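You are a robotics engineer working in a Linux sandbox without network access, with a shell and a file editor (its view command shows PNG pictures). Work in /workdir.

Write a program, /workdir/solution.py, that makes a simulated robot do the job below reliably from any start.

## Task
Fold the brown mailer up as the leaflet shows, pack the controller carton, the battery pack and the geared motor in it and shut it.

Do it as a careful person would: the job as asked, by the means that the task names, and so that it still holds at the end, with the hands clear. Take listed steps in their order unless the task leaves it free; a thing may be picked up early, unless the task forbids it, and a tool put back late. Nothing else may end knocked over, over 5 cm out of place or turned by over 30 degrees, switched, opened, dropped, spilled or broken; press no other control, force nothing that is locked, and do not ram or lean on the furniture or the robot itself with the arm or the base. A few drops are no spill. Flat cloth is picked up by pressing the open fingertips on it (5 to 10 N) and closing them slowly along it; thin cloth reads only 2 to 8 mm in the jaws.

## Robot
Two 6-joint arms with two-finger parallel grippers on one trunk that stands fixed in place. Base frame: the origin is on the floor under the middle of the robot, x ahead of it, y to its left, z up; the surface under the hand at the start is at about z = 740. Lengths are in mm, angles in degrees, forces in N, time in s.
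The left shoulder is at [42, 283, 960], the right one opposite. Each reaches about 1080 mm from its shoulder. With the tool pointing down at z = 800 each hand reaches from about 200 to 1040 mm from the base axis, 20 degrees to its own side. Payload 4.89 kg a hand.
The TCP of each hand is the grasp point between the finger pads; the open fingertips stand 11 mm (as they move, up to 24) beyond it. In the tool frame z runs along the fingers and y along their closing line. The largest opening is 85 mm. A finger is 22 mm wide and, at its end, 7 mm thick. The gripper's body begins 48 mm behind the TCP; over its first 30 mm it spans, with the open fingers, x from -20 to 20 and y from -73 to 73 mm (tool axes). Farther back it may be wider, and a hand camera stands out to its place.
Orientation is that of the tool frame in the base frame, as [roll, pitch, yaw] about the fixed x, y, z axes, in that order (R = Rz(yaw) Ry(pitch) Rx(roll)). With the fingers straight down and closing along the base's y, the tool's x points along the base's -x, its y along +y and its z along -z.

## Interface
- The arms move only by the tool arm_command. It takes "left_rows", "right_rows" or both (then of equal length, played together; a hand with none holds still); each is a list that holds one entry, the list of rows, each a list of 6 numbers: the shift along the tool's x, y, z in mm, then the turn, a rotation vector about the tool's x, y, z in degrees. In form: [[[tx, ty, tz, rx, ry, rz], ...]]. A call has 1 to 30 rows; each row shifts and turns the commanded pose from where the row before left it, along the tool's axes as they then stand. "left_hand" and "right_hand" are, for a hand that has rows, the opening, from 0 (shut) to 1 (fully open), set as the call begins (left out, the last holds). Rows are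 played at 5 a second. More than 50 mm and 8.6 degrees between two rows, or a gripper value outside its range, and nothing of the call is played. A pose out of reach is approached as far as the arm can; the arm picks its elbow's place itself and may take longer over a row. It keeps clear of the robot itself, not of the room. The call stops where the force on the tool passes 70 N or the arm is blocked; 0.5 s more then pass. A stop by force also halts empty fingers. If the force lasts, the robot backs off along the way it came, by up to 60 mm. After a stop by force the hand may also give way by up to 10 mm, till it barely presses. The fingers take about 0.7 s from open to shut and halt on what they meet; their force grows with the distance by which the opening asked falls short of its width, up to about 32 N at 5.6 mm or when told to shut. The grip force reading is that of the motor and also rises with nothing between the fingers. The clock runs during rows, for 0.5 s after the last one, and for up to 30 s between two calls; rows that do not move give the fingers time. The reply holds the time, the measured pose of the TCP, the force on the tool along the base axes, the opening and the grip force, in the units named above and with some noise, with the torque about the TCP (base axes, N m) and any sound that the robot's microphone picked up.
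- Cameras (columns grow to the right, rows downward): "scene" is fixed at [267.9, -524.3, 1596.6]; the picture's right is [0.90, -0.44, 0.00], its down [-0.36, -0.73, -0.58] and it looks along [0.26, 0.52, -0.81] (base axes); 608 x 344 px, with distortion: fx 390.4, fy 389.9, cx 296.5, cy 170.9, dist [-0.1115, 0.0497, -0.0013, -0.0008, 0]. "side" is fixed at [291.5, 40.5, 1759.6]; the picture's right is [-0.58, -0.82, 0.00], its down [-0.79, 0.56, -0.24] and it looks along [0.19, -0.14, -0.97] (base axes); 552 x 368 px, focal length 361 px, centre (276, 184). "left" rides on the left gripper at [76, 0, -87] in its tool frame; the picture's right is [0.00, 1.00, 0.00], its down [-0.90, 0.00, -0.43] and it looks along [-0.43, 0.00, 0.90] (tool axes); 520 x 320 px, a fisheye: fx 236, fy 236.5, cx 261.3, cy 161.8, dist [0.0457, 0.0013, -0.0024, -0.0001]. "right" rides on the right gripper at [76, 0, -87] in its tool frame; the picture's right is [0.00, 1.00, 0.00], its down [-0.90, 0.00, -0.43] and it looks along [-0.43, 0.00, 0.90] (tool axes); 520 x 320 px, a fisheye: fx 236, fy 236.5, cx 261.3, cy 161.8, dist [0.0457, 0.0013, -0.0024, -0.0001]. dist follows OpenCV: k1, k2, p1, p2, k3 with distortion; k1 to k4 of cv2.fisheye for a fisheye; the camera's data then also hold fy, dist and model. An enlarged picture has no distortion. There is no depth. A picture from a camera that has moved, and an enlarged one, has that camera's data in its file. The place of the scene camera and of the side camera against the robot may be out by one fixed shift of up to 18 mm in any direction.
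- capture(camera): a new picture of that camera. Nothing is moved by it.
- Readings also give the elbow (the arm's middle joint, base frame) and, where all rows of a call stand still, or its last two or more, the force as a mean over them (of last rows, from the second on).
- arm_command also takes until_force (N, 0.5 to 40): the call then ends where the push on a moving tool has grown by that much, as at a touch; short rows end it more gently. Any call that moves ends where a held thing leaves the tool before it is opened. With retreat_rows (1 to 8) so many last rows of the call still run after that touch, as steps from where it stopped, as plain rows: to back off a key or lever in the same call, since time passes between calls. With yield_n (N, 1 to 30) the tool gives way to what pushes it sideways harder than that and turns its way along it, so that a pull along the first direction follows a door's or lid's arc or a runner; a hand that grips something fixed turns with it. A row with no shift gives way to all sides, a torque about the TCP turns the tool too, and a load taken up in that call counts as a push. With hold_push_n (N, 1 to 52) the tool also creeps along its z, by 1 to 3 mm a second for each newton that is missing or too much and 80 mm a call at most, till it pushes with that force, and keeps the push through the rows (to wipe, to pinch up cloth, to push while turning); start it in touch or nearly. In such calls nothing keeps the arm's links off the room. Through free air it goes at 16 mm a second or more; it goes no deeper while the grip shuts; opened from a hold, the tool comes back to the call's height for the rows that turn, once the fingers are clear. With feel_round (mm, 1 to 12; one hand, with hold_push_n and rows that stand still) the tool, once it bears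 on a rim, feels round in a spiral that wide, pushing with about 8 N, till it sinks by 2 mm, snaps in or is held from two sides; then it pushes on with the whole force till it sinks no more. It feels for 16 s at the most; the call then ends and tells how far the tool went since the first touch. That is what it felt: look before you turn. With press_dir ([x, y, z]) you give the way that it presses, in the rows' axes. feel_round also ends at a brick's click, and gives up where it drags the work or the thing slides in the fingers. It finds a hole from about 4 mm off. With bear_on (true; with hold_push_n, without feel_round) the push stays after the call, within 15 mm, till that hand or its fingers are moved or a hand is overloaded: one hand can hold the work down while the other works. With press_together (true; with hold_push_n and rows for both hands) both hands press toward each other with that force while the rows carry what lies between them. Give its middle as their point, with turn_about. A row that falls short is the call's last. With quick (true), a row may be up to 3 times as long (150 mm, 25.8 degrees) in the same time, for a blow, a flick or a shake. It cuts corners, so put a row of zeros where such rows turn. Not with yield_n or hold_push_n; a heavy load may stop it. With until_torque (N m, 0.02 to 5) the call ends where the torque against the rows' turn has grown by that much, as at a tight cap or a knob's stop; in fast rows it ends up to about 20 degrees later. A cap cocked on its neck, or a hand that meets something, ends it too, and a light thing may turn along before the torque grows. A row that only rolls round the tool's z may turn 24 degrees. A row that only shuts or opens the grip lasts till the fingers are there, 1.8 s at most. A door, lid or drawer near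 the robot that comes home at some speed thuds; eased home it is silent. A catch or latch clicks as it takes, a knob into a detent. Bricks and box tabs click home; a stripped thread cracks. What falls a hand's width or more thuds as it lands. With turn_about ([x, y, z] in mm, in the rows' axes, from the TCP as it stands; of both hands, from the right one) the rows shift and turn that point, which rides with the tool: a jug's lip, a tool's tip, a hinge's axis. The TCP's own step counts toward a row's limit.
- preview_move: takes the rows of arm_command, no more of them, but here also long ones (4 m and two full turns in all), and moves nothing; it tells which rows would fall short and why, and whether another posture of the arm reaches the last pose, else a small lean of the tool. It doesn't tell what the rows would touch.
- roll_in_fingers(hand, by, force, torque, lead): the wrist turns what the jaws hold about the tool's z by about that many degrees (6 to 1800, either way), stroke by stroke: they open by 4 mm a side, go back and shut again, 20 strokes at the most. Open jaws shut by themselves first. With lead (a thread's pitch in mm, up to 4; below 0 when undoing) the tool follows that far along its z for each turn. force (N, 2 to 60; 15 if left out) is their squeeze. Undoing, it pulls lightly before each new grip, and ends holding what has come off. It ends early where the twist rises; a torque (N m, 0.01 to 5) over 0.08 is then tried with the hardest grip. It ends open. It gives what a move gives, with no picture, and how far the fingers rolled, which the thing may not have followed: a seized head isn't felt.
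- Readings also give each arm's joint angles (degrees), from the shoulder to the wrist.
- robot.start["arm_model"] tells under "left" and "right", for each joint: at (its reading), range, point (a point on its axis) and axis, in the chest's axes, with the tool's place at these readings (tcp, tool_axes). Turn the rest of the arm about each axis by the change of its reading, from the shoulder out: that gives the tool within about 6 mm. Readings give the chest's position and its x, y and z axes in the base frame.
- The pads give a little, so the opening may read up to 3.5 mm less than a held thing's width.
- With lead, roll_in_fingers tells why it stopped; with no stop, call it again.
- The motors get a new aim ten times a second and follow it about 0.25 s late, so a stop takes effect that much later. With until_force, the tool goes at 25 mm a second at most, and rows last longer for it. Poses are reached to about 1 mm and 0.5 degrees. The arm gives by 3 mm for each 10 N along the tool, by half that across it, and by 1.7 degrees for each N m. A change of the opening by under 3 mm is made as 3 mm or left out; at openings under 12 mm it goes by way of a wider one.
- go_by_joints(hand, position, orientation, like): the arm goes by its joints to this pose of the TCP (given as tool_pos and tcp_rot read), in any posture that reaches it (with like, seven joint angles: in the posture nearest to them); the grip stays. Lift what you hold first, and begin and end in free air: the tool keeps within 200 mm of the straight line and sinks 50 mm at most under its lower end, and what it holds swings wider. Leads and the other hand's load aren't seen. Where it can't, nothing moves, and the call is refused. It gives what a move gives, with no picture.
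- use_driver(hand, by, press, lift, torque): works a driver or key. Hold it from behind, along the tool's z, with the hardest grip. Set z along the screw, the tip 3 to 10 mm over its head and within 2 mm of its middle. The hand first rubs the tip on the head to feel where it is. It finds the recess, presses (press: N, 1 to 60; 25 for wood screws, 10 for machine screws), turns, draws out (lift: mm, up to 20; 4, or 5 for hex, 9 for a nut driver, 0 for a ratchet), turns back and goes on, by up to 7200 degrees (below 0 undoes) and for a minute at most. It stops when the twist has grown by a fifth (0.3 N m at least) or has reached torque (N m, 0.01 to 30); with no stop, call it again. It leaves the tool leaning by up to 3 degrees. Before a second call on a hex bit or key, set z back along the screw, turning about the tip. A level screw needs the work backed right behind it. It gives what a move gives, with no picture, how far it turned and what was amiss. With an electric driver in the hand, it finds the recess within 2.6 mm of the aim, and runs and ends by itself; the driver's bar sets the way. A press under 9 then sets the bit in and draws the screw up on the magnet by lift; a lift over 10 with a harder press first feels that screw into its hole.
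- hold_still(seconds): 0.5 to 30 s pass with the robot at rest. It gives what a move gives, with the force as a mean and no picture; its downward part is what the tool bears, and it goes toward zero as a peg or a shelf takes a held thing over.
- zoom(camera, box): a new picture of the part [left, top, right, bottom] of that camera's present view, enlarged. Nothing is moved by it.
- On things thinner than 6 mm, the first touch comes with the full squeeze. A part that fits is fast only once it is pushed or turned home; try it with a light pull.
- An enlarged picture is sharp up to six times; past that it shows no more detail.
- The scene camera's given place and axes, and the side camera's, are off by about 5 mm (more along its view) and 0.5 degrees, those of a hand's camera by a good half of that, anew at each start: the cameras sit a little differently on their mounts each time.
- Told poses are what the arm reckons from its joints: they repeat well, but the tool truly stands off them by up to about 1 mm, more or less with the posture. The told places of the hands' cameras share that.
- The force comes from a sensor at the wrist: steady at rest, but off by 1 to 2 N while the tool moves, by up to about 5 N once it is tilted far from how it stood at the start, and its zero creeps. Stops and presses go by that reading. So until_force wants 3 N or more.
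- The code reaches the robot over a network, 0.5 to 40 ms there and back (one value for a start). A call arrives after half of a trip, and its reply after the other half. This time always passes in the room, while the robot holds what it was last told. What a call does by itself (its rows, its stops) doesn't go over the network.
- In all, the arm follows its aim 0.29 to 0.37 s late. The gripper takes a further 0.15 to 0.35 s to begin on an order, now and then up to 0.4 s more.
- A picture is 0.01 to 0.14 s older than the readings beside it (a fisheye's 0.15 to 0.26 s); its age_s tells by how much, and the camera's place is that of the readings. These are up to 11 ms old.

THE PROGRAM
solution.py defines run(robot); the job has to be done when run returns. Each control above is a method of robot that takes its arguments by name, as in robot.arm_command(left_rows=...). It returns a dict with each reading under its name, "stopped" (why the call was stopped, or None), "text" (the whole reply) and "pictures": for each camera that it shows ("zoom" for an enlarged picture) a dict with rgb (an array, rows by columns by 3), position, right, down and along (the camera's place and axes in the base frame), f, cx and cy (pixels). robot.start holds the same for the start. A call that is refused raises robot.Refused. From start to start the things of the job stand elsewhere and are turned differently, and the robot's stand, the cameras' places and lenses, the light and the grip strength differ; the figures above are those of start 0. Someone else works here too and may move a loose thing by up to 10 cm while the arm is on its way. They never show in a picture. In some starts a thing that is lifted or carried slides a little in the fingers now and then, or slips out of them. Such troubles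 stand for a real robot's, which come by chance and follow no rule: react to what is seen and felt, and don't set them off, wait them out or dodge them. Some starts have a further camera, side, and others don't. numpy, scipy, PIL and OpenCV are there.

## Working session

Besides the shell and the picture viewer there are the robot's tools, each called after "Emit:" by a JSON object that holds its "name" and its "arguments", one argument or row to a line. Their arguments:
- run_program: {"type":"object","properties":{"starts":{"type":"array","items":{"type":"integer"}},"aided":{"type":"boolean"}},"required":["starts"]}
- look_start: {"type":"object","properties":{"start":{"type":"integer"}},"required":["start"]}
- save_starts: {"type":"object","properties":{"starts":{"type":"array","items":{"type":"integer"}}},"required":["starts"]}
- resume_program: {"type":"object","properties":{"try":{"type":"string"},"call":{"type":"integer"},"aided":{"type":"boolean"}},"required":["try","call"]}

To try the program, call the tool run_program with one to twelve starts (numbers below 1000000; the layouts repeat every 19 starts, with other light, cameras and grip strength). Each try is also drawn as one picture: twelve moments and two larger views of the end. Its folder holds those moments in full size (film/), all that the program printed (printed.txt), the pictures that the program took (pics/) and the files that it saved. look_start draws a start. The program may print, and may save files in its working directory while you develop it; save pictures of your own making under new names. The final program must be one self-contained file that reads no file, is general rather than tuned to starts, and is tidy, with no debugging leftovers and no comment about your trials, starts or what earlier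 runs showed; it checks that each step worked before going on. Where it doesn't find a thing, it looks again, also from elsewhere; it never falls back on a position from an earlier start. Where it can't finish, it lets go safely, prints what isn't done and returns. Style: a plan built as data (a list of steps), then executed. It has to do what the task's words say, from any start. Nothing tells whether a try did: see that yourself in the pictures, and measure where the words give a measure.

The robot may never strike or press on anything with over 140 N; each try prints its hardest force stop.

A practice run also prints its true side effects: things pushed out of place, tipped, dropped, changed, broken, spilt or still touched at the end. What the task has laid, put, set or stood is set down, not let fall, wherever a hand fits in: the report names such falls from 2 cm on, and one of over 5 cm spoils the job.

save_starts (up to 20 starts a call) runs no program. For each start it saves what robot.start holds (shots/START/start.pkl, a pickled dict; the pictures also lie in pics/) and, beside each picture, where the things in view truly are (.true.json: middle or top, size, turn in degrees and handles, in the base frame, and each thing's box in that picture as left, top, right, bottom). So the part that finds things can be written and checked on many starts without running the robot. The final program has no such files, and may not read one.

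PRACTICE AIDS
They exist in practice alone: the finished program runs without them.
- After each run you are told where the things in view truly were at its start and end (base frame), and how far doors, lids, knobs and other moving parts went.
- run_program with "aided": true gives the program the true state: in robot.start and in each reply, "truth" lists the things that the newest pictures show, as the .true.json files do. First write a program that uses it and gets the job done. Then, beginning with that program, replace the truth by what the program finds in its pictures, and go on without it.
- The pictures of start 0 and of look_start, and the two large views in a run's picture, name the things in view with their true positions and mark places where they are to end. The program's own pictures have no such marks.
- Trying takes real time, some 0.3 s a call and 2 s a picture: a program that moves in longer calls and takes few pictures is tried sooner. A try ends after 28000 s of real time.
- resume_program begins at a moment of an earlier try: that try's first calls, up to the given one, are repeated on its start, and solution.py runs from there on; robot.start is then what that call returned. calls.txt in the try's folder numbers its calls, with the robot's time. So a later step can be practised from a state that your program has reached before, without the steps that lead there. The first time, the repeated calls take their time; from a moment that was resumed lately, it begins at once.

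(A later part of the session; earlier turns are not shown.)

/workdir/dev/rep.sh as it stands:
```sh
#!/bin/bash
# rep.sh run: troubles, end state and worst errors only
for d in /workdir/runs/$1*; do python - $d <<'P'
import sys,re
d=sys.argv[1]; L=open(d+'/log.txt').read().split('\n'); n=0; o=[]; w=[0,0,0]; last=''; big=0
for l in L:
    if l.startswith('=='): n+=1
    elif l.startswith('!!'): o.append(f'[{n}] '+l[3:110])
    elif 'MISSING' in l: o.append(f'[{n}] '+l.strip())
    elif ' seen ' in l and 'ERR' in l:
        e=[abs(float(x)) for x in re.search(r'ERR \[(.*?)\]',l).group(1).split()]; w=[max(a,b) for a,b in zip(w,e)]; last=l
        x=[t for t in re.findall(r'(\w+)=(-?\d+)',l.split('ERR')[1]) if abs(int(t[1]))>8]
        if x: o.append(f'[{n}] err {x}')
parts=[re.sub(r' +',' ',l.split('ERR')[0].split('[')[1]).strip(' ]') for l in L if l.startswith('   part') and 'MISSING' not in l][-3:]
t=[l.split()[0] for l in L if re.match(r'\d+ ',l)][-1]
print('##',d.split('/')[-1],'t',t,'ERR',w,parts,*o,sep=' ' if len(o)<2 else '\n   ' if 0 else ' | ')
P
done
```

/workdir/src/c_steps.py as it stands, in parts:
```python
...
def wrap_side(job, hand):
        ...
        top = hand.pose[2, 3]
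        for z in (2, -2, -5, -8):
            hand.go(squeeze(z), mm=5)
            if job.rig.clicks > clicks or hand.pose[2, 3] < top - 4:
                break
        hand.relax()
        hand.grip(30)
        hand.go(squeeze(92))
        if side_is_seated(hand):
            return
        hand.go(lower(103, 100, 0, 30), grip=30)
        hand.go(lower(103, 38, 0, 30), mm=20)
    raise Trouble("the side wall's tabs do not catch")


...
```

Emit:
{"name": "run_program", "arguments": {
  "starts": [39,19,22,25,26,28,29,37],
  "aided": true
}}

```text
start 39: the program ran to its end; ended at 549 s after 317 calls; force stops 0; side effects: none; picture: runs/064_start39/film.png
truly, at the start (base frame, mm): brown mailer middle [333.0, 34.0, 741.0], turned -70.0 degrees; controller carton middle [425.0, -404.0, 749.0], turned 143.0 degrees; brown mailer inside top [337.0, 35.0, 743.0], turned -70.0 degrees; battery pack middle [593.0, 305.0, 749.0], turned -45.0 degrees; geared motor middle [298.0, 370.0, 749.0], turned -154.0 degrees; brown mailer left lid wing middle [468.0, 196.0, 741.0], turned to 0.0 degrees (shut 90.0, open 0.0); brown mailer tuck flap middle [585.0, 126.0, 741.0], turned to -0.0 degrees (shut 90.0, open 0.0); brown mailer right back ear middle [458.0, -44.0, 741.0], turned to 0.0 degrees (shut 90.0, open 0.0); brown mailer right lid wing middle [541.0, -3.0, 741.0], turned to 0.0 degrees (shut 90.0, open 0.0); brown mailer right inner wall middle [401.0, -151.0, 741.0], turned to 0.0 degrees (shut 90.0, open 0.0); brown mailer right wall top middle [389.0, -118.0, 741.0], turned to 0.0 degrees (shut 90.0, open 0.0); leaflet middle [780.0, 31.0, 873.0], turned -92.0 degrees; brown mailer lid middle [504.0, 96.0, 741.0], turned to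 -0.0 degrees (shut 90.0, open 0.0); brown mailer right outer wall middle [377.0, -84.0, 741.0], turned to -0.0 degrees (shut 90.0, open 0.0); brown mailer left back ear middle [378.0, 174.0, 741.0], turned to 0.0 degrees (shut 90.0, open 0.0); brown mailer back wall middle [419.0, 66.0, 741.0], turned to -0.0 degrees (shut 90.0, open 0.0)
truly, at the end (base frame, mm): brown mailer middle [450.0, 21.0, 741.0], turned -92.0 degrees; controller carton middle [454.0, -26.0, 752.0], turned 177.0 degrees; brown mailer inside top [454.0, 21.0, 743.0], turned -92.0 degrees; battery pack middle [457.0, 75.0, 752.0], turned -1.0 degrees; geared motor middle [298.0, 370.0, 749.0], turned -154.0 degrees; brown mailer right lid wing middle [534.0, -88.0, 857.0], turned to 0.1 degrees (shut 90.0, open 0.0); brown mailer left lid wing middle [541.0, 125.0, 857.0], turned to -0.1 degrees (shut 90.0, open 0.0); brown mailer tuck flap middle [579.0, 17.0, 933.0], turned to 0.6 degrees (shut 90.0, open 0.0); brown mailer left wall top middle [453.0, 112.0, 806.0], turned to 92.7 degrees (shut 90.0, open 0.0); brown mailer right wall top middle [447.0, -69.0, 806.0], turned to 92.8 degrees (shut 90.0, open 0.0); brown mailer lid middle [537.0, 19.0, 857.0], turned to -27.9 degrees (shut 90.0, open 0.0); brown mailer left outer wall middle [453.0, 115.0, 774.0], turned to 89.6 degrees (shut 90.0, open 0.0); brown mailer right outer wall middle [447.0, -72.0, 774.0], turned to 89.6 degrees (shut 90.0, open 0.0); brown mailer left inner wall middle [453.0, 108.0, 774.0], turned to 86.7 degrees (shut 90.0, open 0.0); brown mailer right inner wall middle [447.0, -65.0, 774.0], turned to 86.5 degrees (shut 90.0, open 0.0); brown mailer left front ear middle [420.0, 113.0, 773.0], turned to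 89.5 degrees (shut 90.0, open 0.0)
truly, parts that move: brown mailer left lid wing turns from 90 (shut) to 0 (open) degrees: 0 at the start, -0.1 to 0.1 on the way, -0.1 at the end; brown mailer tuck flap turns from 90 (shut) to 0 (open) degrees: -0 at the start, -32.1 to 89.6 on the way, 0.6 at the end; brown mailer right back ear turns from 90 (shut) to 0 (open) degrees: 0 at the start, -2.4 to 146.9 on the way, 89.5 at the end; brown mailer right lid wing turns from 90 (shut) to 0 (open) degrees: 0 at the start, 0 to 0.1 on the way, 0.1 at the end; brown mailer right inner wall turns from 90 (shut) to 0 (open) degrees: 0 at the start, 0 to 110.4 on the way, 86.5 at the end; brown mailer right wall top turns from 90 (shut) to 0 (open) degrees: 0 at the start, -0.1 to 99 on the way, 92.8 at the end; brown mailer lid turns from 90 (shut) to 0 (open) degrees: -0 at the start, -54.8 to 25.2 on the way, -27.9 at the end; brown mailer right outer wall turns from 90 (shut) to 0 (open) degrees: -0 at the start, -0.2 to 90.4 on the way, 89.6 at the end
pack the geared motor: a pose is out of reach
pack the geared motor: a pose is out of reach
pack the geared motor: a pose is out of reach
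pack the geared motor: a pose is out of reach
pack the geared motor: a pose is out of reach
Stopped: 5 attempts have failed. Not done: pack the geared motor, check the contents, fold the left wing in, fold the right wing in, fold the tuck flap, shut the lid.

start 19: the program ran to its end; ended at 639 s after 370 calls; force stops 0; side effects: none; picture: runs/064_start19/film.png
truly, at the start (base frame, mm): brown mailer middle [381.0, -74.0, 741.0], turned -90.0 degrees; controller carton middle [560.0, -345.0, 749.0], turned 125.0 degrees; brown mailer inside top [385.0, -74.0, 743.0], turned -90.0 degrees; battery pack middle [342.0, 295.0, 749.0], turned -75.0 degrees; geared motor middle [551.0, 264.0, 749.0], turned 178.0 degrees; brown mailer right lid wing middle [564.0, -179.0, 741.0], turned to 0.0 degrees (shut 90.0, open 0.0); brown mailer right back ear middle [472.0, -189.0, 741.0], turned to 0.0 degrees (shut 90.0, open 0.0); brown mailer lid middle [563.0, -72.0, 741.0], turned to -0.0 degrees (shut 90.0, open 0.0); brown mailer back wall middle [473.0, -73.0, 741.0], turned to -0.0 degrees (shut 90.0, open 0.0); brown mailer right outer wall middle [382.0, -200.0, 741.0], turned to -0.0 degrees (shut 90.0, open 0.0); brown mailer right wall top middle [382.0, -236.0, 741.0], turned to 0.0 degrees (shut 90.0, open 0.0); brown mailer tuck flap middle [649.0, -72.0, 741.0], turned to -0.0 degrees (shut 90.0, open 0.0); brown mailer right inner wall middle [383.0, -271.0, 741.0], turned to 0.0 degrees (shut 90.0, open 0.0); brown mailer left lid wing middle [562.0, 34.0, 741.0], turned to 0.0 degrees (shut 90.0, open 0.0); brown mailer left back ear middle [471.0, 43.0, 741.0], turned to 0.0 degrees (shut 90.0, open 0.0); brown mailer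 right front ear middle [292.0, -191.0, 741.0], turned to -0.0 degrees (shut 90.0, open 0.0)
truly, at the end (base frame, mm): brown mailer middle [451.0, -60.0, 741.0], turned -89.0 degrees; controller carton middle [453.0, -106.0, 752.0], turned -180.0 degrees; brown mailer inside top [455.0, -60.0, 743.0], turned -89.0 degrees; battery pack middle [461.0, -5.0, 752.0], turned 1.0 degrees; geared motor middle [454.0, -51.0, 752.0], turned -179.0 degrees; brown mailer right wall top middle [453.0, -150.0, 806.0], turned to 93.6 degrees (shut 90.0, open 0.0); brown mailer left wall top middle [449.0, 31.0, 806.0], turned to 91.0 degrees (shut 90.0, open 0.0); brown mailer right lid wing middle [453.0, -142.0, 780.0], turned to 90.2 degrees (shut 90.0, open 0.0); brown mailer left lid wing middle [450.0, 23.0, 780.0], turned to 89.1 degrees (shut 90.0, open 0.0); brown mailer right outer wall middle [453.0, -153.0, 774.0], turned to 89.6 degrees (shut 90.0, open 0.0); brown mailer left outer wall middle [449.0, 34.0, 774.0], turned to 89.6 degrees (shut 90.0, open 0.0); brown mailer right inner wall middle [453.0, -146.0, 774.0], turned to 85.8 degrees (shut 90.0, open 0.0); brown mailer left inner wall middle [449.0, 27.0, 774.0], turned to 88.4 degrees (shut 90.0, open 0.0); brown mailer right front ear middle [420.0, -150.0, 773.0], turned to 89.5 degrees (shut 90.0, open 0.0); brown mailer right back ear middle [485.0, -149.0, 772.0], turned to 89.5 degrees (shut 90.0, open 0.0); brown mailer left front ear middle [416.0, 30.0, 773.0], turned to 89.5 degrees (shut 90.0, open 0.0)
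truly, parts that move: brown mailer right lid wing turns from 90 (shut) to 0 (open) degrees: 0 at the start, 0 to 157.1 on the way, 90.2 at the end; brown mailer right back ear turns from 90 (shut) to 0 (open) degrees: 0 at the start, -1.3 to 147.8 on the way, 89.5 at the end; brown mailer lid turns from 90 (shut) to 0 (open) degrees: -0 at the start, -54.4 to 91.1 on the way, 91.1 at the end; brown mailer back wall turns from 90 (shut) to 0 (open) degrees: -0 at the start, -0.2 to 136 on the way, 91.2 at the end; brown mailer right outer wall turns from 90 (shut) to 0 (open) degrees: -0 at the start, -0 to 90.4 on the way, 89.6 at the end; brown mailer right wall top turns from 90 (shut) to 0 (open) degrees: 0 at the start, 0 to 99.5 on the way, 93.6 at the end; brown mailer tuck flap turns from 90 (shut) to 0 (open) degrees: -0 at the start, -32.6 to 110.7 on the way, 88.5 at the end; brown mailer right inner wall turns from 90 (shut) to 0 (open) degrees: 0 at the start, 0 to 108.5 on the way, 85.8 at the end
The mailer is packed and shut.

start 22: the program ran to its end; ended at 702 s after 410 calls; force stops 2, the hardest at 70 N; side effects: none; picture: runs/064_start22/film.png
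truly, at the start (base frame, mm): brown mailer middle [387.0, 27.0, 741.0], turned -78.0 degrees; controller carton middle [409.0, -316.0, 749.0], turned -175.0 degrees; brown mailer inside top [391.0, 28.0, 743.0], turned -78.0 degrees; battery pack middle [375.0, 324.0, 749.0], turned 152.0 degrees; geared motor middle [430.0, 424.0, 749.0], turned -87.0 degrees; brown mailer right back ear middle [499.0, -68.0, 741.0], turned to 0.0 degrees (shut 90.0, open 0.0); brown mailer right lid wing middle [587.0, -39.0, 741.0], turned to 0.0 degrees (shut 90.0, open 0.0); brown mailer right wall top middle [421.0, -131.0, 741.0], turned to 0.0 degrees (shut 90.0, open 0.0); brown mailer right outer wall middle [413.0, -96.0, 741.0], turned to -0.0 degrees (shut 90.0, open 0.0); brown mailer right inner wall middle [428.0, -166.0, 741.0], turned to 0.0 degrees (shut 90.0, open 0.0); brown mailer back wall middle [477.0, 46.0, 741.0], turned to -0.0 degrees (shut 90.0, open 0.0); brown mailer lid middle [565.0, 65.0, 741.0], turned to -0.0 degrees (shut 90.0, open 0.0); brown mailer tuck flap middle [649.0, 82.0, 741.0], turned to -0.0 degrees (shut 90.0, open 0.0); leaflet middle [849.0, -28.0, 873.0], turned -89.0 degrees; brown mailer right front ear middle [323.0, -105.0, 741.0], turned to -0.0 degrees (shut 90.0, open 0.0); brown mailer left lid wing middle [544.0, 169.0, 741.0], turned to 0.0 degrees (shut 90.0, open 0.0)
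truly, at the end (base frame, mm): brown mailer middle [455.0, 19.0, 741.0], turned -89.0 degrees; controller carton middle [460.0, -28.0, 752.0], turned -180.0 degrees; brown mailer inside top [459.0, 19.0, 743.0], turned -89.0 degrees; battery pack middle [460.0, 74.0, 752.0], turned -178.0 degrees; geared motor middle [459.0, 28.0, 752.0], turned 1.0 degrees; brown mailer left wall top middle [454.0, 109.0, 806.0], turned to 90.7 degrees (shut 90.0, open 0.0); brown mailer right wall top middle [457.0, -71.0, 806.0], turned to 92.8 degrees (shut 90.0, open 0.0); brown mailer left lid wing middle [455.0, 101.0, 780.0], turned to 89.1 degrees (shut 90.0, open 0.0); brown mailer right lid wing middle [457.0, -63.0, 780.0], turned to 89.4 degrees (shut 90.0, open 0.0); brown mailer left outer wall middle [454.0, 113.0, 774.0], turned to 89.6 degrees (shut 90.0, open 0.0); brown mailer right outer wall middle [457.0, -74.0, 774.0], turned to 89.6 degrees (shut 90.0, open 0.0); brown mailer left inner wall middle [454.0, 105.0, 774.0], turned to 88.6 degrees (shut 90.0, open 0.0); brown mailer right inner wall middle [457.0, -67.0, 774.0], turned to 86.5 degrees (shut 90.0, open 0.0); brown mailer right front ear middle [424.0, -72.0, 773.0], turned to 89.5 degrees (shut 90.0, open 0.0); brown mailer left back ear middle [486.0, 110.0, 772.0], turned to 89.5 degrees (shut 90.0, open 0.0); brown mailer left front ear middle [421.0, 109.0, 773.0], turned to 89.5 degrees (shut 90.0, open 0.0)
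truly, parts that move: brown mailer right back ear turns from 90 (shut) to 0 (open) degrees: 0 at the start, -1.9 to 148.9 on the way, 89.8 at the end; brown mailer right lid wing turns from 90 (shut) to 0 (open) degrees: 0 at the start, 0 to 154.7 on the way, 89.4 at the end; brown mailer right wall top turns from 90 (shut) to 0 (open) degrees: 0 at the start, -0.1 to 99.7 on the way, 92.8 at the end; brown mailer right outer wall turns from 90 (shut) to 0 (open) degrees: -0 at the start, -0.1 to 90.4 on the way, 89.6 at the end; brown mailer right inner wall turns from 90 (shut) to 0 (open) degrees: 0 at the start, 0 to 109.2 on the way, 86.5 at the end; brown mailer back wall turns from 90 (shut) to 0 (open) degrees: -0 at the start, -0.2 to 135.8 on the way, 91.1 at the end; brown mailer lid turns from 90 (shut) to 0 (open) degrees: -0 at the start, -52.7 to 91.2 on the way, 91.2 at the end; brown mailer tuck flap turns from 90 (shut) to 0 (open) degrees: -0 at the start, -32.7 to 113.3 on the way, 88.5 at the end
fold the front wall up: stopped in row 2 (left hand): the force on the tool passed its limit at 70 N (the readings are from after the stop); the commanded pose is now the measured one
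fold the front wall up: the front wall stands at 3 degrees
fold the front wall up: stopped in row 3 (left hand): the force on the tool passed its limit at 70 N (the readings are from after the stop); the commanded pose is now the measured one
fold the front wall up: the front wall stands at 11 degrees
The mailer is packed and shut.

start 25: the program ran to its end; ended at 622 s after 371 calls; force stops 0; side effects: none; picture: runs/064_start25/film.png
truly, at the start (base frame, mm): brown mailer middle [403.0, -55.0, 741.0], turned -74.0 degrees; controller carton middle [661.0, -280.0, 749.0], turned 69.0 degrees; brown mailer inside top [407.0, -54.0, 743.0], turned -74.0 degrees; battery pack middle [556.0, 349.0, 749.0], turned -87.0 degrees; geared motor middle [498.0, 256.0, 749.0], turned -46.0 degrees; brown mailer right inner wall middle [458.0, -244.0, 741.0], turned to 0.0 degrees (shut 90.0, open 0.0); brown mailer right wall top middle [449.0, -210.0, 741.0], turned to 0.0 degrees (shut 90.0, open 0.0); brown mailer right back ear middle [522.0, -141.0, 741.0], turned to 0.0 degrees (shut 90.0, open 0.0); brown mailer right outer wall middle [438.0, -176.0, 741.0], turned to -0.0 degrees (shut 90.0, open 0.0); brown mailer left lid wing middle [548.0, 98.0, 741.0], turned to 0.0 degrees (shut 90.0, open 0.0); brown mailer left back ear middle [457.0, 82.0, 741.0], turned to 0.0 degrees (shut 90.0, open 0.0); brown mailer right lid wing middle [608.0, -106.0, 741.0], turned to 0.0 degrees (shut 90.0, open 0.0); brown mailer left inner wall middle [348.0, 134.0, 741.0], turned to 0.0 degrees (shut 90.0, open 0.0); brown mailer right front ear middle [349.0, -192.0, 741.0], turned to -0.0 degrees (shut 90.0, open 0.0); brown mailer left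 wall top middle [358.0, 100.0, 741.0], turned to 0.0 degrees (shut 90.0, open 0.0); brown mailer back wall middle [491.0, -29.0, 741.0], turned to -0.0 degrees (shut 90.0, open 0.0)
truly, at the end (base frame, mm): brown mailer middle [457.0, -48.0, 741.0], turned -89.0 degrees; controller carton middle [462.0, -95.0, 752.0], turned 0.0 degrees; brown mailer inside top [461.0, -48.0, 743.0], turned -89.0 degrees; battery pack middle [461.0, 6.0, 752.0], turned 2.0 degrees; geared motor middle [460.0, -40.0, 752.0], turned 0.0 degrees; brown mailer right wall top middle [458.0, -138.0, 806.0], turned to 93.6 degrees (shut 90.0, open 0.0); brown mailer left wall top middle [456.0, 43.0, 807.0], turned to 88.7 degrees (shut 90.0, open 0.0); brown mailer right lid wing middle [458.0, -130.0, 781.0], turned to 89.5 degrees (shut 90.0, open 0.0); brown mailer left lid wing middle [457.0, 35.0, 781.0], turned to 89.1 degrees (shut 90.0, open 0.0); brown mailer right outer wall middle [458.0, -141.0, 774.0], turned to 89.6 degrees (shut 90.0, open 0.0); brown mailer left outer wall middle [456.0, 46.0, 774.0], turned to 89.6 degrees (shut 90.0, open 0.0); brown mailer right inner wall middle [458.0, -134.0, 774.0], turned to 85.8 degrees (shut 90.0, open 0.0); brown mailer left inner wall middle [456.0, 39.0, 775.0], turned to 90.7 degrees (shut 90.0, open 0.0); brown mailer right front ear middle [425.0, -138.0, 773.0], turned to 89.5 degrees (shut 90.0, open 0.0); brown mailer right back ear middle [490.0, -137.0, 772.0], turned to 89.5 degrees (shut 90.0, open 0.0); brown mailer left front ear middle [423.0, 42.0, 773.0], turned to 89.5 degrees (shut 90.0, open 0.0)
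truly, parts that move: brown mailer right inner wall turns from 90 (shut) to 0 (open) degrees: 0 at the start, 0 to 108.7 on the way, 85.8 at the end; brown mailer right wall top turns from 90 (shut) to 0 (open) degrees: 0 at the start, 0 to 99.5 on the way, 93.6 at the end; brown mailer right back ear turns from 90 (shut) to 0 (open) degrees: 0 at the start, -2.1 to 148.8 on the way, 89.5 at the end; brown mailer right outer wall turns from 90 (shut) to 0 (open) degrees: -0 at the start, -0.1 to 90.4 on the way, 89.6 at the end; brown mailer left lid wing turns from 90 (shut) to 0 (open) degrees: 0 at the start, -0.1 to 152.6 on the way, 89.1 at the end; brown mailer left back ear turns from 90 (shut) to 0 (open) degrees: 0 at the start, -1.3 to 149 on the way, 89.5 at the end; brown mailer right lid wing turns from 90 (shut) to 0 (open) degrees: 0 at the start, -0.5 to 155.1 on the way, 89.5 at the end; brown mailer left inner wall turns from 90 (shut) to 0 (open) degrees: 0 at the start, -0.1 to 110.1 on the way, 90.7 at the end
The mailer is packed and shut.

start 26: the program ran to its end; ended at 661 s after 372 calls; force stops 0; side effects: none; picture: runs/064_start26/film.png
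truly, at the start (base frame, mm): brown mailer middle [402.0, -89.0, 741.0], turned -103.0 degrees; controller carton middle [449.0, -416.0, 749.0], turned 145.0 degrees; brown mailer inside top [406.0, -90.0, 743.0], turned -103.0 degrees; battery pack middle [577.0, 175.0, 749.0], turned 39.0 degrees; geared motor middle [388.0, 215.0, 749.0], turned 41.0 degrees; brown mailer left inner wall middle [446.0, 104.0, 741.0], turned to 0.0 degrees (shut 90.0, open 0.0); brown mailer left wall top middle [438.0, 69.0, 741.0], turned to 0.0 degrees (shut 90.0, open 0.0); brown mailer left back ear middle [516.0, 5.0, 741.0], turned to 0.0 degrees (shut 90.0, open 0.0); brown mailer left outer wall middle [430.0, 34.0, 741.0], turned to -0.0 degrees (shut 90.0, open 0.0); brown mailer left lid wing middle [603.0, -26.0, 741.0], turned to 0.0 degrees (shut 90.0, open 0.0); brown mailer right lid wing middle [556.0, -233.0, 741.0], turned to 0.0 degrees (shut 90.0, open 0.0); brown mailer left front ear middle [340.0, 45.0, 741.0], turned to -0.0 degrees (shut 90.0, open 0.0); brown mailer back wall middle [491.0, -109.0, 741.0], turned to -0.0 degrees (shut 90.0, open 0.0); brown mailer tuck flap middle [663.0, -148.0, 741.0], turned to -0.0 degrees (shut 90.0, open 0.0); leaflet middle [835.0, -126.0, 873.0], turned -86.0 degrees; brown mailer right back ear middle [464.0, -222.0, 741.0], turned to 0.0 degrees (shut 90.0, open 0.0)
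truly, at the end (base frame, mm): brown mailer middle [456.0, -70.0, 741.0], turned -92.0 degrees; controller carton middle [460.0, -117.0, 752.0], turned 176.0 degrees; brown mailer inside top [460.0, -70.0, 743.0], turned -92.0 degrees; battery pack middle [464.0, -16.0, 752.0], turned -1.0 degrees; geared motor middle [460.0, -63.0, 752.0], turned -2.0 degrees; brown mailer right wall top middle [452.0, -160.0, 806.0], turned to 94.3 degrees (shut 90.0, open 0.0); brown mailer left wall top middle [459.0, 20.0, 807.0], turned to 82.4 degrees (shut 90.0, open 0.0); brown mailer right lid wing middle [453.0, -152.0, 780.0], turned to 89.1 degrees (shut 90.0, open 0.0); brown mailer left lid wing middle [459.0, 12.0, 780.0], turned to 89.1 degrees (shut 90.0, open 0.0); brown mailer right outer wall middle [452.0, -163.0, 774.0], turned to 89.6 degrees (shut 90.0, open 0.0); brown mailer left outer wall middle [459.0, 24.0, 774.0], turned to 89.6 degrees (shut 90.0, open 0.0); brown mailer left inner wall middle [459.0, 17.0, 775.0], turned to 96.9 degrees (shut 90.0, open 0.0); brown mailer right inner wall middle [452.0, -156.0, 774.0], turned to 85.1 degrees (shut 90.0, open 0.0); brown mailer right back ear middle [484.0, -161.0, 772.0], turned to 89.5 degrees (shut 90.0, open 0.0); brown mailer left front ear middle [426.0, 22.0, 773.0], turned to 89.5 degrees (shut 90.0, open 0.0); brown mailer right front ear middle [419.0, -159.0, 773.0], turned to 89.5 degrees (shut 90.0, open 0.0)
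truly, parts that move: brown mailer left inner wall turns from 90 (shut) to 0 (open) degrees: 0 at the start, 0 to 109.8 on the way, 96.9 at the end; brown mailer left wall top turns from 90 (shut) to 0 (open) degrees: 0 at the start, 0 to 99.1 on the way, 82.4 at the end; brown mailer left back ear turns from 90 (shut) to 0 (open) degrees: 0 at the start, -1.6 to 147.8 on the way, 89.5 at the end; brown mailer left outer wall turns from 90 (shut) to 0 (open) degrees: -0 at the start, -0.2 to 90.4 on the way, 89.6 at the end; brown mailer left lid wing turns from 90 (shut) to 0 (open) degrees: 0 at the start, -0.4 to 153.5 on the way, 89.1 at the end; brown mailer right lid wing turns from 90 (shut) to 0 (open) degrees: 0 at the start, 0 to 153.4 on the way, 89.1 at the end; brown mailer left front ear turns from 90 (shut) to 0 (open) degrees: -0 at the start, -2.9 to 146.5 on the way, 89.5 at the end; brown mailer back wall turns from 90 (shut) to 0 (open) degrees: -0 at the start, -0.2 to 135.6 on the way, 91.1 at the end
lock the left side wall: the side wall does not close over the ears
The mailer is packed and shut.

start 28: the program ran to its end; ended at 639 s after 377 calls; force stops 0; side effects: none; picture: runs/064_start28/film.png
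truly, at the start (base frame, mm): brown mailer middle [445.0, -110.0, 741.0], turned -115.0 degrees; controller carton middle [371.0, -379.0, 749.0], turned 160.0 degrees; brown mailer inside top [448.0, -111.0, 743.0], turned -115.0 degrees; battery pack middle [547.0, 248.0, 749.0], turned -10.0 degrees; geared motor middle [329.0, 126.0, 749.0], turned 154.0 degrees; brown mailer right lid wing middle [566.0, -282.0, 741.0], turned to 0.0 degrees (shut 90.0, open 0.0); brown mailer right back ear middle [478.0, -253.0, 741.0], turned to 0.0 degrees (shut 90.0, open 0.0); brown mailer tuck flap middle [688.0, -221.0, 741.0], turned to -0.0 degrees (shut 90.0, open 0.0); brown mailer lid middle [610.0, -185.0, 741.0], turned to -0.0 degrees (shut 90.0, open 0.0); brown mailer left inner wall middle [526.0, 70.0, 741.0], turned to 0.0 degrees (shut 90.0, open 0.0); brown mailer left wall top middle [512.0, 38.0, 741.0], turned to 0.0 degrees (shut 90.0, open 0.0); brown mailer right inner wall middle [363.0, -289.0, 741.0], turned to 0.0 degrees (shut 90.0, open 0.0); brown mailer left outer wall middle [497.0, 5.0, 741.0], turned to -0.0 degrees (shut 90.0, open 0.0); brown mailer right wall top middle [377.0, -257.0, 741.0], turned to 0.0 degrees (shut 90.0, open 0.0); brown mailer back wall middle [528.0, -148.0, 741.0], turned to -0.0 degrees (shut 90.0, open 0.0); brown mailer left back ear middle [575.0, -41.0, 741.0], turned to 0.0 degrees (shut 90.0, open 0.0)
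truly, at the end (base frame, mm): brown mailer middle [449.0, -89.0, 741.0], turned -92.0 degrees; controller carton middle [449.0, -136.0, 752.0], turned 176.0 degrees; brown mailer inside top [453.0, -89.0, 743.0], turned -92.0 degrees; battery pack middle [456.0, -35.0, 752.0], turned -1.0 degrees; geared motor middle [453.0, -81.0, 752.0], turned 178.0 degrees; brown mailer left wall top middle [452.0, 1.0, 806.0], turned to 91.8 degrees (shut 90.0, open 0.0); brown mailer right wall top middle [445.0, -179.0, 806.0], turned to 93.6 degrees (shut 90.0, open 0.0); brown mailer left lid wing middle [452.0, -7.0, 780.0], turned to 89.1 degrees (shut 90.0, open 0.0); brown mailer right lid wing middle [446.0, -172.0, 780.0], turned to 89.2 degrees (shut 90.0, open 0.0); brown mailer left outer wall middle [452.0, 4.0, 774.0], turned to 89.6 degrees (shut 90.0, open 0.0); brown mailer right outer wall middle [445.0, -183.0, 774.0], turned to 89.6 degrees (shut 90.0, open 0.0); brown mailer left inner wall middle [452.0, -3.0, 774.0], turned to 87.5 degrees (shut 90.0, open 0.0); brown mailer right inner wall middle [445.0, -176.0, 774.0], turned to 85.8 degrees (shut 90.0, open 0.0); brown mailer left front ear middle [419.0, 2.0, 773.0], turned to 89.5 degrees (shut 90.0, open 0.0); brown mailer right back ear middle [477.0, -180.0, 772.0], turned to 89.5 degrees (shut 90.0, open 0.0); brown mailer right front ear middle [412.0, -178.0, 773.0], turned to 89.5 degrees (shut 90.0, open 0.0)
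truly, parts that move: brown mailer right lid wing turns from 90 (shut) to 0 (open) degrees: 0 at the start, 0 to 154.5 on the way, 89.2 at the end; brown mailer right back ear turns from 90 (shut) to 0 (open) degrees: 0 at the start, -1.2 to 149 on the way, 89.5 at the end; brown mailer tuck flap turns from 90 (shut) to 0 (open) degrees: -0 at the start, -33 to 109.4 on the way, 88.4 at the end; brown mailer lid turns from 90 (shut) to 0 (open) degrees: -0 at the start, -54.7 to 91.2 on the way, 91.2 at the end; brown mailer left inner wall turns from 90 (shut) to 0 (open) degrees: 0 at the start, 0 to 110.9 on the way, 87.5 at the end; brown mailer left wall top turns from 90 (shut) to 0 (open) degrees: 0 at the start, -0.1 to 99.1 on the way, 91.8 at the end; brown mailer right inner wall turns from 90 (shut) to 0 (open) degrees: 0 at the start, -0.1 to 109.2 on the way, 85.8 at the end; brown mailer left outer wall turns from 90 (shut) to 0 (open) degrees: -0 at the start, -0.1 to 90.4 on the way, 89.6 at the end
The mailer is packed and shut.

start 29: the program ran to its end; ended at 696 s after 401 calls; force stops 1, the hardest at 70 N; side effects: none; picture: runs/064_start29/film.png
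truly, at the start (base frame, mm): brown mailer middle [399.0, 136.0, 741.0], turned -105.0 degrees; controller carton middle [377.0, -255.0, 749.0], turned 48.0 degrees; brown mailer inside top [403.0, 135.0, 743.0], turned -105.0 degrees; battery pack middle [646.0, 402.0, 749.0], turned 61.0 degrees; geared motor middle [354.0, 442.0, 749.0], turned 58.0 degrees; brown mailer right lid wing middle [549.0, -13.0, 741.0], turned to 0.0 degrees (shut 90.0, open 0.0); brown mailer right back ear middle [457.0, 1.0, 741.0], turned to 0.0 degrees (shut 90.0, open 0.0); brown mailer lid middle [575.0, 90.0, 741.0], turned to -0.0 degrees (shut 90.0, open 0.0); brown mailer tuck flap middle [658.0, 69.0, 741.0], turned to -0.0 degrees (shut 90.0, open 0.0); brown mailer back wall middle [488.0, 113.0, 741.0], turned to -0.0 degrees (shut 90.0, open 0.0); brown mailer left inner wall middle [449.0, 327.0, 741.0], turned to 0.0 degrees (shut 90.0, open 0.0); brown mailer right outer wall middle [367.0, 14.0, 741.0], turned to -0.0 degrees (shut 90.0, open 0.0); leaflet middle [833.0, 66.0, 873.0], turned -87.0 degrees; brown mailer right wall top middle [358.0, -21.0, 741.0], turned to 0.0 degrees (shut 90.0, open 0.0); brown mailer right inner wall middle [350.0, -55.0, 741.0], turned to 0.0 degrees (shut 90.0, open 0.0); brown mailer left lid wing middle [602.0, 193.0, 741.0], turned to 0.0 degrees (shut 90.0, open 0.0)
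truly, at the end (base frame, mm): brown mailer middle [452.0, 87.0, 741.0], turned -90.0 degrees; controller carton middle [454.0, 40.0, 752.0], turned -1.0 degrees; brown mailer inside top [456.0, 87.0, 743.0], turned -90.0 degrees; battery pack middle [459.0, 141.0, 752.0], turned 2.0 degrees; geared motor middle [458.0, 94.0, 752.0], turned 0.0 degrees; brown mailer left wall top middle [452.0, 177.0, 806.0], turned to 92.8 degrees (shut 90.0, open 0.0); brown mailer right wall top middle [453.0, -3.0, 806.0], turned to 93.3 degrees (shut 90.0, open 0.0); brown mailer left lid wing middle [453.0, 170.0, 780.0], turned to 89.1 degrees (shut 90.0, open 0.0); brown mailer right lid wing middle [454.0, 5.0, 780.0], turned to 89.6 degrees (shut 90.0, open 0.0); brown mailer left outer wall middle [452.0, 181.0, 774.0], turned to 89.6 degrees (shut 90.0, open 0.0); brown mailer right outer wall middle [453.0, -6.0, 774.0], turned to 89.6 degrees (shut 90.0, open 0.0); brown mailer left inner wall middle [452.0, 174.0, 774.0], turned to 86.6 degrees (shut 90.0, open 0.0); brown mailer right inner wall middle [453.0, 1.0, 774.0], turned to 86.1 degrees (shut 90.0, open 0.0); brown mailer left front ear middle [419.0, 177.0, 773.0], turned to 89.5 degrees (shut 90.0, open 0.0); brown mailer left back ear middle [484.0, 178.0, 772.0], turned to 89.5 degrees (shut 90.0, open 0.0); brown mailer right front ear middle [420.0, -3.0, 773.0], turned to 89.5 degrees (shut 90.0, open 0.0)
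truly, parts that move: brown mailer right lid wing turns from 90 (shut) to 0 (open) degrees: 0 at the start, 0 to 155 on the way, 89.6 at the end; brown mailer right back ear turns from 90 (shut) to 0 (open) degrees: 0 at the start, 0 to 146.9 on the way, 89.5 at the end; brown mailer lid turns from 90 (shut) to 0 (open) degrees: -0 at the start, -53.8 to 91.1 on the way, 91.1 at the end; brown mailer tuck flap turns from 90 (shut) to 0 (open) degrees: -0 at the start, -29.7 to 113.5 on the way, 88.5 at the end; brown mailer back wall turns from 90 (shut) to 0 (open) degrees: -0 at the start, -0.2 to 132.5 on the way, 91.2 at the end; brown mailer left inner wall turns from 90 (shut) to 0 (open) degrees: 0 at the start, -0.1 to 107.5 on the way, 86.6 at the end; brown mailer right outer wall turns from 90 (shut) to 0 (open) degrees: -0 at the start, -0 to 90.4 on the way, 89.6 at the end; brown mailer right wall top turns from 90 (shut) to 0 (open) degrees: 0 at the start, 0 to 99.6 on the way, 93.3 at the end
fold the front wall up: stopped in row 3 (left hand): the force on the tool passed its limit at 70 N (the readings are from after the stop); the commanded pose is now the measured one
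fold the front wall up: the front wall stands at 0 degrees
fold the back wall up: a pose is out of reach
The mailer is packed and shut.

start 37: the program ran to its end; ended at 481 s after 271 calls; force stops 1, the hardest at 70 N; side effects: none; picture: runs/064_start37/film.png
truly, at the start (base frame, mm): brown mailer middle [385.0, 22.0, 741.0], turned -96.0 degrees; controller carton middle [288.0, -405.0, 749.0], turned -59.0 degrees; brown mailer inside top [389.0, 21.0, 743.0], turned -96.0 degrees; battery pack middle [252.0, 204.0, 749.0], turned 89.0 degrees; geared motor middle [421.0, 338.0, 749.0], turned -106.0 degrees; brown mailer right lid wing middle [554.0, -104.0, 741.0], turned to 0.0 degrees (shut 90.0, open 0.0); brown mailer right back ear middle [462.0, -104.0, 741.0], turned to 0.0 degrees (shut 90.0, open 0.0); brown mailer left lid wing middle [578.0, 107.0, 741.0], turned to 0.0 degrees (shut 90.0, open 0.0); brown mailer left inner wall middle [407.0, 217.0, 741.0], turned to 0.0 degrees (shut 90.0, open 0.0); brown mailer left back ear middle [488.0, 127.0, 741.0], turned to 0.0 degrees (shut 90.0, open 0.0); brown mailer right inner wall middle [363.0, -174.0, 741.0], turned to 0.0 degrees (shut 90.0, open 0.0); brown mailer right wall top middle [367.0, -139.0, 741.0], turned to 0.0 degrees (shut 90.0, open 0.0); brown mailer left wall top middle [403.0, 182.0, 741.0], turned to 0.0 degrees (shut 90.0, open 0.0); brown mailer right outer wall middle [371.0, -104.0, 741.0], turned to -0.0 degrees (shut 90.0, open 0.0); leaflet middle [787.0, -78.0, 873.0], turned -94.0 degrees; brown mailer left outer wall middle [399.0, 147.0, 741.0], turned to -0.0 degrees (shut 90.0, open 0.0)
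truly, at the end (base frame, mm): brown mailer middle [448.0, 12.0, 741.0], turned -89.0 degrees; controller carton middle [288.0, -405.0, 749.0], turned -59.0 degrees; brown mailer inside top [452.0, 12.0, 743.0], turned -89.0 degrees; battery pack middle [252.0, 204.0, 749.0], turned 89.0 degrees; geared motor middle [421.0, 338.0, 749.0], turned -106.0 degrees; brown mailer left lid wing middle [535.0, 119.0, 857.0], turned to -0.3 degrees (shut 90.0, open 0.0); brown mailer right lid wing middle [537.0, -93.0, 857.0], turned to -0.2 degrees (shut 90.0, open 0.0); brown mailer tuck flap middle [578.0, 14.0, 932.0], turned to 0.6 degrees (shut 90.0, open 0.0); brown mailer left wall top middle [447.0, 103.0, 806.0], turned to 92.7 degrees (shut 90.0, open 0.0); brown mailer right wall top middle [449.0, -78.0, 806.0], turned to 92.9 degrees (shut 90.0, open 0.0); brown mailer lid middle [536.0, 13.0, 857.0], turned to -28.0 degrees (shut 90.0, open 0.0); brown mailer left outer wall middle [447.0, 106.0, 774.0], turned to 89.6 degrees (shut 90.0, open 0.0); brown mailer left inner wall middle [447.0, 99.0, 774.0], turned to 86.7 degrees (shut 90.0, open 0.0); brown mailer right outer wall middle [449.0, -81.0, 774.0], turned to 89.6 degrees (shut 90.0, open 0.0); brown mailer left back ear middle [480.0, 103.0, 773.0], turned to 89.5 degrees (shut 90.0, open 0.0); brown mailer left front ear middle [414.0, 102.0, 773.0], turned to 89.5 degrees (shut 90.0, open 0.0)
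truly, parts that move: brown mailer right lid wing turns from 90 (shut) to 0 (open) degrees: 0 at the start, -0.2 to 0.1 on the way, -0.2 at the end; brown mailer right back ear turns from 90 (shut) to 0 (open) degrees: 0 at the start, -1.1 to 147.2 on the way, 89.5 at the end; brown mailer left lid wing turns from 90 (shut) to 0 (open) degrees: 0 at the start, -0.3 to 0.1 on the way, -0.3 at the end; brown mailer left inner wall turns from 90 (shut) to 0 (open) degrees: 0 at the start, -0.1 to 109 on the way, 86.7 at the end; brown mailer left back ear turns from 90 (shut) to 0 (open) degrees: 0 at the start, -1.2 to 149.7 on the way, 89.5 at the end; brown mailer right inner wall turns from 90 (shut) to 0 (open) degrees: 0 at the start, 0 to 108.8 on the way, 86.5 at the end; brown mailer right wall top turns from 90 (shut) to 0 (open) degrees: 0 at the start, -0.1 to 99.3 on the way, 92.9 at the end; brown mailer left wall top turns from 90 (shut) to 0 (open) degrees: 0 at the start, -0.1 to 99.4 on the way, 92.7 at the end
fold the front wall up: stopped in row 3 (right hand): the force on the tool passed its limit at 70 N (the readings are from after the stop); the commanded pose is now the measured one
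fold the front wall up: the front wall stands at 5 degrees
pack the controller carton: a pose is out of reach
pack the controller carton: a pose is out of reach
pack the controller carton: a pose is out of reach
pack the controller carton: a pose is out of reach
pack the controller carton: a pose is out of reach
Stopped: 5 attempts have failed. Not done: pack the controller carton, pack the battery pack, pack the geared motor, check the contents, fold the left wing in, fold the right wing in, fold the tuck flap, shut the lid.
```

```bash
cd /workdir; dev/rep.sh 064 | cut -c1-400; grep -h -m1 "out of reach" runs/064_start39/log.txt runs/064_start37/log.txt runs/064_start29/log.txt | cut -c1-330; awk '/^== lock the left/,/^== lock the right/' runs/064_start26/log.txt | tail -36 | cut -c1-170
```

```text
## 064_start19 t 638 ERR [0.7, 1.0, 0.6] ['-0. -53. -0.', '13. 58. -0.', '3. 13. -0.'] [18] The mailer is packed and shut.
## | 064_start22 | t | 701 | ERR | [1.8, 1.1, 0.8] | ['3. -53. -1.', '5. 57. -1.', '4. 4. -1.'] | [1] fold the front wall up: stopped in row 2 (left hand): the force on the tool passed its limit at 70 N (the r | [1] fold the front wall up: the front wall stands at 3 degrees | [1] fold the front wall up: stopped in row 3 (left hand): the force on the tool passed its limit at 70 N (the r | [1] fold 
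## 064_start25 t 621 ERR [1.8, 0.8, 0.8] ['5. -44. 0.', '4. 56. 4.', '4. 11. 0.'] [18] The mailer is packed and shut.
## | 064_start26 | t | 660 | ERR | [1.8, 1.2, 0.7] | ['6. -53. -2.', '7. 57. 2.', '5. 5. 2.'] | [9] err [('liw', '-13'), ('lwt', '13')] | [9] lock the left side wall: the side wall does not close over the ears | [10] err [('liw', '-11'), ('lwt', '11')] | [11] err [('liw', '-11'), ('lwt', '11')] | [12] err [('liw', '-11'), ('lwt', '11')] | [13] err [('liw', '-11'), ('lwt', '11')] | [14] err [('liw'
## 064_start28 t 638 ERR [1.1, 0.8, 0.7] ['2. -53. -1.', '6. 57. 2.', '4. 4. 2.'] [18] The mailer is packed and shut.
## | 064_start29 | t | 694 | ERR | [1.2, 1.4, 0.6] | ['1. -53. -0.', '7. 57. -0.', '4. 2. -0.'] | [1] fold the front wall up: stopped in row 3 (left hand): the force on the tool passed its limit at 70 N (the r | [1] fold the front wall up: the front wall stands at 0 degrees | [4] fold the back wall up: a pose is out of reach | [18] The mailer is packed and shut.
## | 064_start37 | t | 481 | ERR | [1.7, 2.8, 0.6] | [] | [1] fold the front wall up: stopped in row 3 (right hand): the force on the tool passed its limit at 70 N (the  | [1] fold the front wall up: the front wall stands at 5 degrees | [11] pack the controller carton: a pose is out of reach | [11] pack the controller carton: a pose is out of reach | [11] pack the controller carton: a pose is out 
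## | 064_start39 | t | 549 | ERR | [0.7, 0.6, 0.7] | ['7. -47. -2.', '119. 301. 2.', '7. 55. -0.'] | [13] pack the geared motor: a pose is out of reach | [13] pack the geared motor: a pose is out of reach | [13] pack the geared motor: a pose is out of reach | [13] pack the geared motor: a pose is out of reach | [13] pack the geared motor: a pose is out of reach | [13] Stopped: 5 attempts have fail
488 approach:773 R(-122,-218,282) e41,125,147 w84.7 |  right hand out of reach, approached as far as the arm can: row 11 (row 11: the arm would meet the other arm; short by 18.0 mm and 2.0 degrees)
417 approach:773 L(-117,-257,284) e44,162,149 w84.7 |  @-1,2,0 t0 left hand out of reach, approached as far as the arm can: row 12 (row 12: the arm would meet the other arm; short by 14.0 mm and 1.0 degrees)
154 fold_back_wall:570 l(-15,138,8) e-0,1,10 F-5,-4,35 w51.2 R(-85,-31,111) e13,-1,19 F0,-4,3 w2.8 | bw=129 l=23 tf=-30 right hand out of reach, approached as far as the arm can: row 5 (row 5: the arm would meet the other arm; short by 7.0 mm and 1.0 degrees)
288 lean_lid_back:688 L(126,-14,129) w0.0 r(2,90,13) e1,-0,9 F-3,1,24 w3.2 | l=-55
293 lean_lid_back:690 L(5,-13,157) e1,2,0 w0.0 r(2,90,13) e1,-1,9 F-2,2,24 w3.2 | l=-29
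296 lock_first_side:718 L(-13,-9,16) e2,2,-0 w0.0 r(2,90,13) e1,-1,9 F-2,1,23 w3.2 | lbe=88 lfe=88
298 lock_first_side:719 L(-13,-10,6) e2,2,21 F-9,5,49 w0.0 r(2,90,13) e1,-1,9 F0,1,22 w3.2 | 
299 lock_first_side:720 l(-13,-10,6) e2,2,21 F-10,5,49 w0.0 R(2,90,13) F4,0,-0 w2.7 | 
300 lock_first_side:726 l(-13,-10,6) e2,2,21 F-10,5,49 w0.0 R(2,90,15) e-0,0,-2 F4,-0,-0 w2.7 | 
301 lock_first_side:726 l(-13,-10,6) e2,2,21 F-10,5,49 w0.0 R(2,90,18) e-0,1,-2 w3.2 | bw=86 fw=86 lbe=85 lfe=84
302 lock_first_side:726 l(-13,-10,6) e2,2,21 F-10,5,49 w0.0 R(2,90,19) e-0,1,-3 w2.7 | 
303 lock_first_side:727 l(-13,-10,6) e2,2,21 F-10,5,49 w0.0 R(2,90,19) w2.7 | 
306 lock_first_side:728 L(-9,202,170) e1,2,-0 w0.0 | 
308 lock_first_side:730 L(2,256,48) e2,1,0 w54.8 | 
310 lock_first_side:731 L(2,195,70) e2,1,0 w54.8 | low=53
312 wrap_side:644 L(2,85,81) e2,2,-0 w54.8 | lbe=90 lfe=90 liw=14 low=90 lwt=25
314 wrap_side:646 L(2,69,51) w55.1 | liw=11 lwt=99
316 wrap_side:648 L(2,74,38) e2,1,0 w44.3 | liw=29
317 wrap_side:648 L(2,80,27) e2,1,1 w32.7 | liw=50
318 wrap_side:648 L(2,82,19) e2,0,2 w26.5 | liw=61
320 wrap_side:652 L(3,89,19) e2,-0,3 F-0,-2,8 w21.3 | liw=80 lwt=86 rbe=85 rfe=85 @1,4,-0 t0
322 wrap_side:652 L(3,89,19) e2,-0,3 F0,-1,8 w20.8 |  @1,4,-0 t0
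324 wrap_side:652 L(3,90,19) e2,0,3 F0,-0,7 w20.5 | liw=84 lwt=83 @1,4,-0 t0
326 wrap_side:652 L(2,90,19) e2,0,3 F0,1,8 w20.0 | liw=86 @1,4,-0 t0
328 wrap_side:652 L(2,90,19) e2,0,3 F-0,2,8 w19.2 | liw=88 lwt=81 @1,4,-0 t0
330 wrap_side:652 L(2,91,19) e2,1,3 F-0,3,8 w18.4 | liw=92 lwt=78 @1,4,-0 t0
331 let_go:1120 L(4,91,19) w9.7 | liw=110 lwt=70 rbe=88 rfe=88 @2,1,-1 t0
333 let_go:1124 L(4,91,20) w31.3 | liw=100 lwt=79 @2,1,-1 t0
334 let_go:1126 L(-0,92,90) w31.3 |  @2,1,-1 t0
338 let_go:1127 L(-2,93,269) w85.3 |  @2,1,-1 t0
339 let_go:1120 R(4,91,19) w3.2 |  @2,0,-0 t0
340 let_go:1124 R(4,91,19) w24.8 |  @2,0,-0 t0
342 let_go:1126 R(-0,92,89) w24.8 |  @2,0,-0 t0
345 let_go:1127 R(-1,92,269) w85.3 |  @2,0,-0 t0
349 stand_back:1051 L(-1,166,323) w85.3 R(2,165,322) w85.3 |  @2,0,-0 t0
351 stand_back:1051 L(-1,161,310) w0.0 R(2,160,310) w0.0 |  @2,0,-0 t0
   seen [448.1 -70.5  -1.7] bw=85 fw=87 lbe=87 lfe=87 liw=86 low=90 lwt=93 l=-26 rbe=87 rfe=86 row=5 ERR [ 1.1  0.5 -0.7] liw=-13 lwt=13
!! lock the left side wall: the side wall does not close over the ears
== lock the right side wall
```

```bash
cd /workdir && for d in runs/064_* runs/063_*; do echo "# $d"; awk '/^==/{n++} n>=9 && (/lwt=/ && !/seen/ && !/wrap_side:6[45][0-9] .*w[2-5][0-9]/ || /click/) {match($0,/lwt=[0-9]+/); a=substr($0,RSTART,RLENGTH); printf "%s %s %s%s; ", n, $2, a, (/click, click/?" CC":(/click/?" C":""))}' $d/log.txt; echo; done | sed 's/wrap_side/ws/g; s/side_is_seated/seat/g'
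```

```text
# runs/064_start19
9 ws:652 lwt=70; 9 ws:658 lwt=76; 9 ws:658 lwt=82 CC; 9 seat:677 lwt=93; 10 ws:658  CC; 
# runs/064_start22
9 ws:652 lwt=70; 9 ws:658 lwt=80 CC; 9 seat:677 lwt=94; 10 ws:658  CC; 17 stand_back:1051 lwt=91; 
# runs/064_start25
9 ws:652 lwt=70; 9 ws:658 lwt=81 CC; 9 seat:677 lwt=90; 10 ws:658  CC; 
# runs/064_start26
9 ws:652 lwt=81; 9 ws:652 lwt=78; 9 let_go:1120 lwt=70; 9 let_go:1124 lwt=79; 10 lock_second_side:744  CC; 10 ws:658  CC; 
# runs/064_start28
9 ws:652 lwt=69; 9 ws:658 lwt=75; 9 ws:658 lwt=81 CC; 9 seat:677 lwt=94; 10 ws:658  CC; 18 shut_lid:963 lwt=92; 
# runs/064_start29
9 ws:652 lwt=73; 9 ws:658 lwt=82 CC; 9 seat:677 lwt=95; 10 ws:658  CC; 
# runs/064_start37
9 ws:652 lwt=71; 9 ws:658 lwt=73; 9 ws:658 lwt=83 CC; 9 seat:677 lwt=94; 10 ws:658  CC; 
# runs/064_start39
9 ws:652 lwt=71; 9 ws:658 lwt=82 CC; 9 seat:677 lwt=94; 10 ws:658  CC; 
# runs/063_start20
9 ws:651 lwt=81; 9 ws:651 lwt=78; 9 ws:651 lwt=72; 9 ws:657 lwt=83 CC; 9 seat:676 lwt=94; 10 ws:657  CC; 
# runs/063_start21
9 ws:651 lwt=70; 9 ws:657 lwt=82 CC; 9 seat:676 lwt=92; 10 ws:657  CC; 
# runs/063_start23
9 ws:651 lwt=82; 9 ws:651 lwt=79; 9 ws:651 lwt=70; 9 ws:657 lwt=81 CC; 9 seat:676 lwt=94; 10 ws:657  CC; 16 leave_rim:895 lwt=92; 
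# runs/063_start24
9 ws:651 lwt=69; 9 ws:657 lwt=81 CC; 9 seat:676 lwt=90; 10 ws:657  CC; 16 leave_rim:895 lwt=88; 
```

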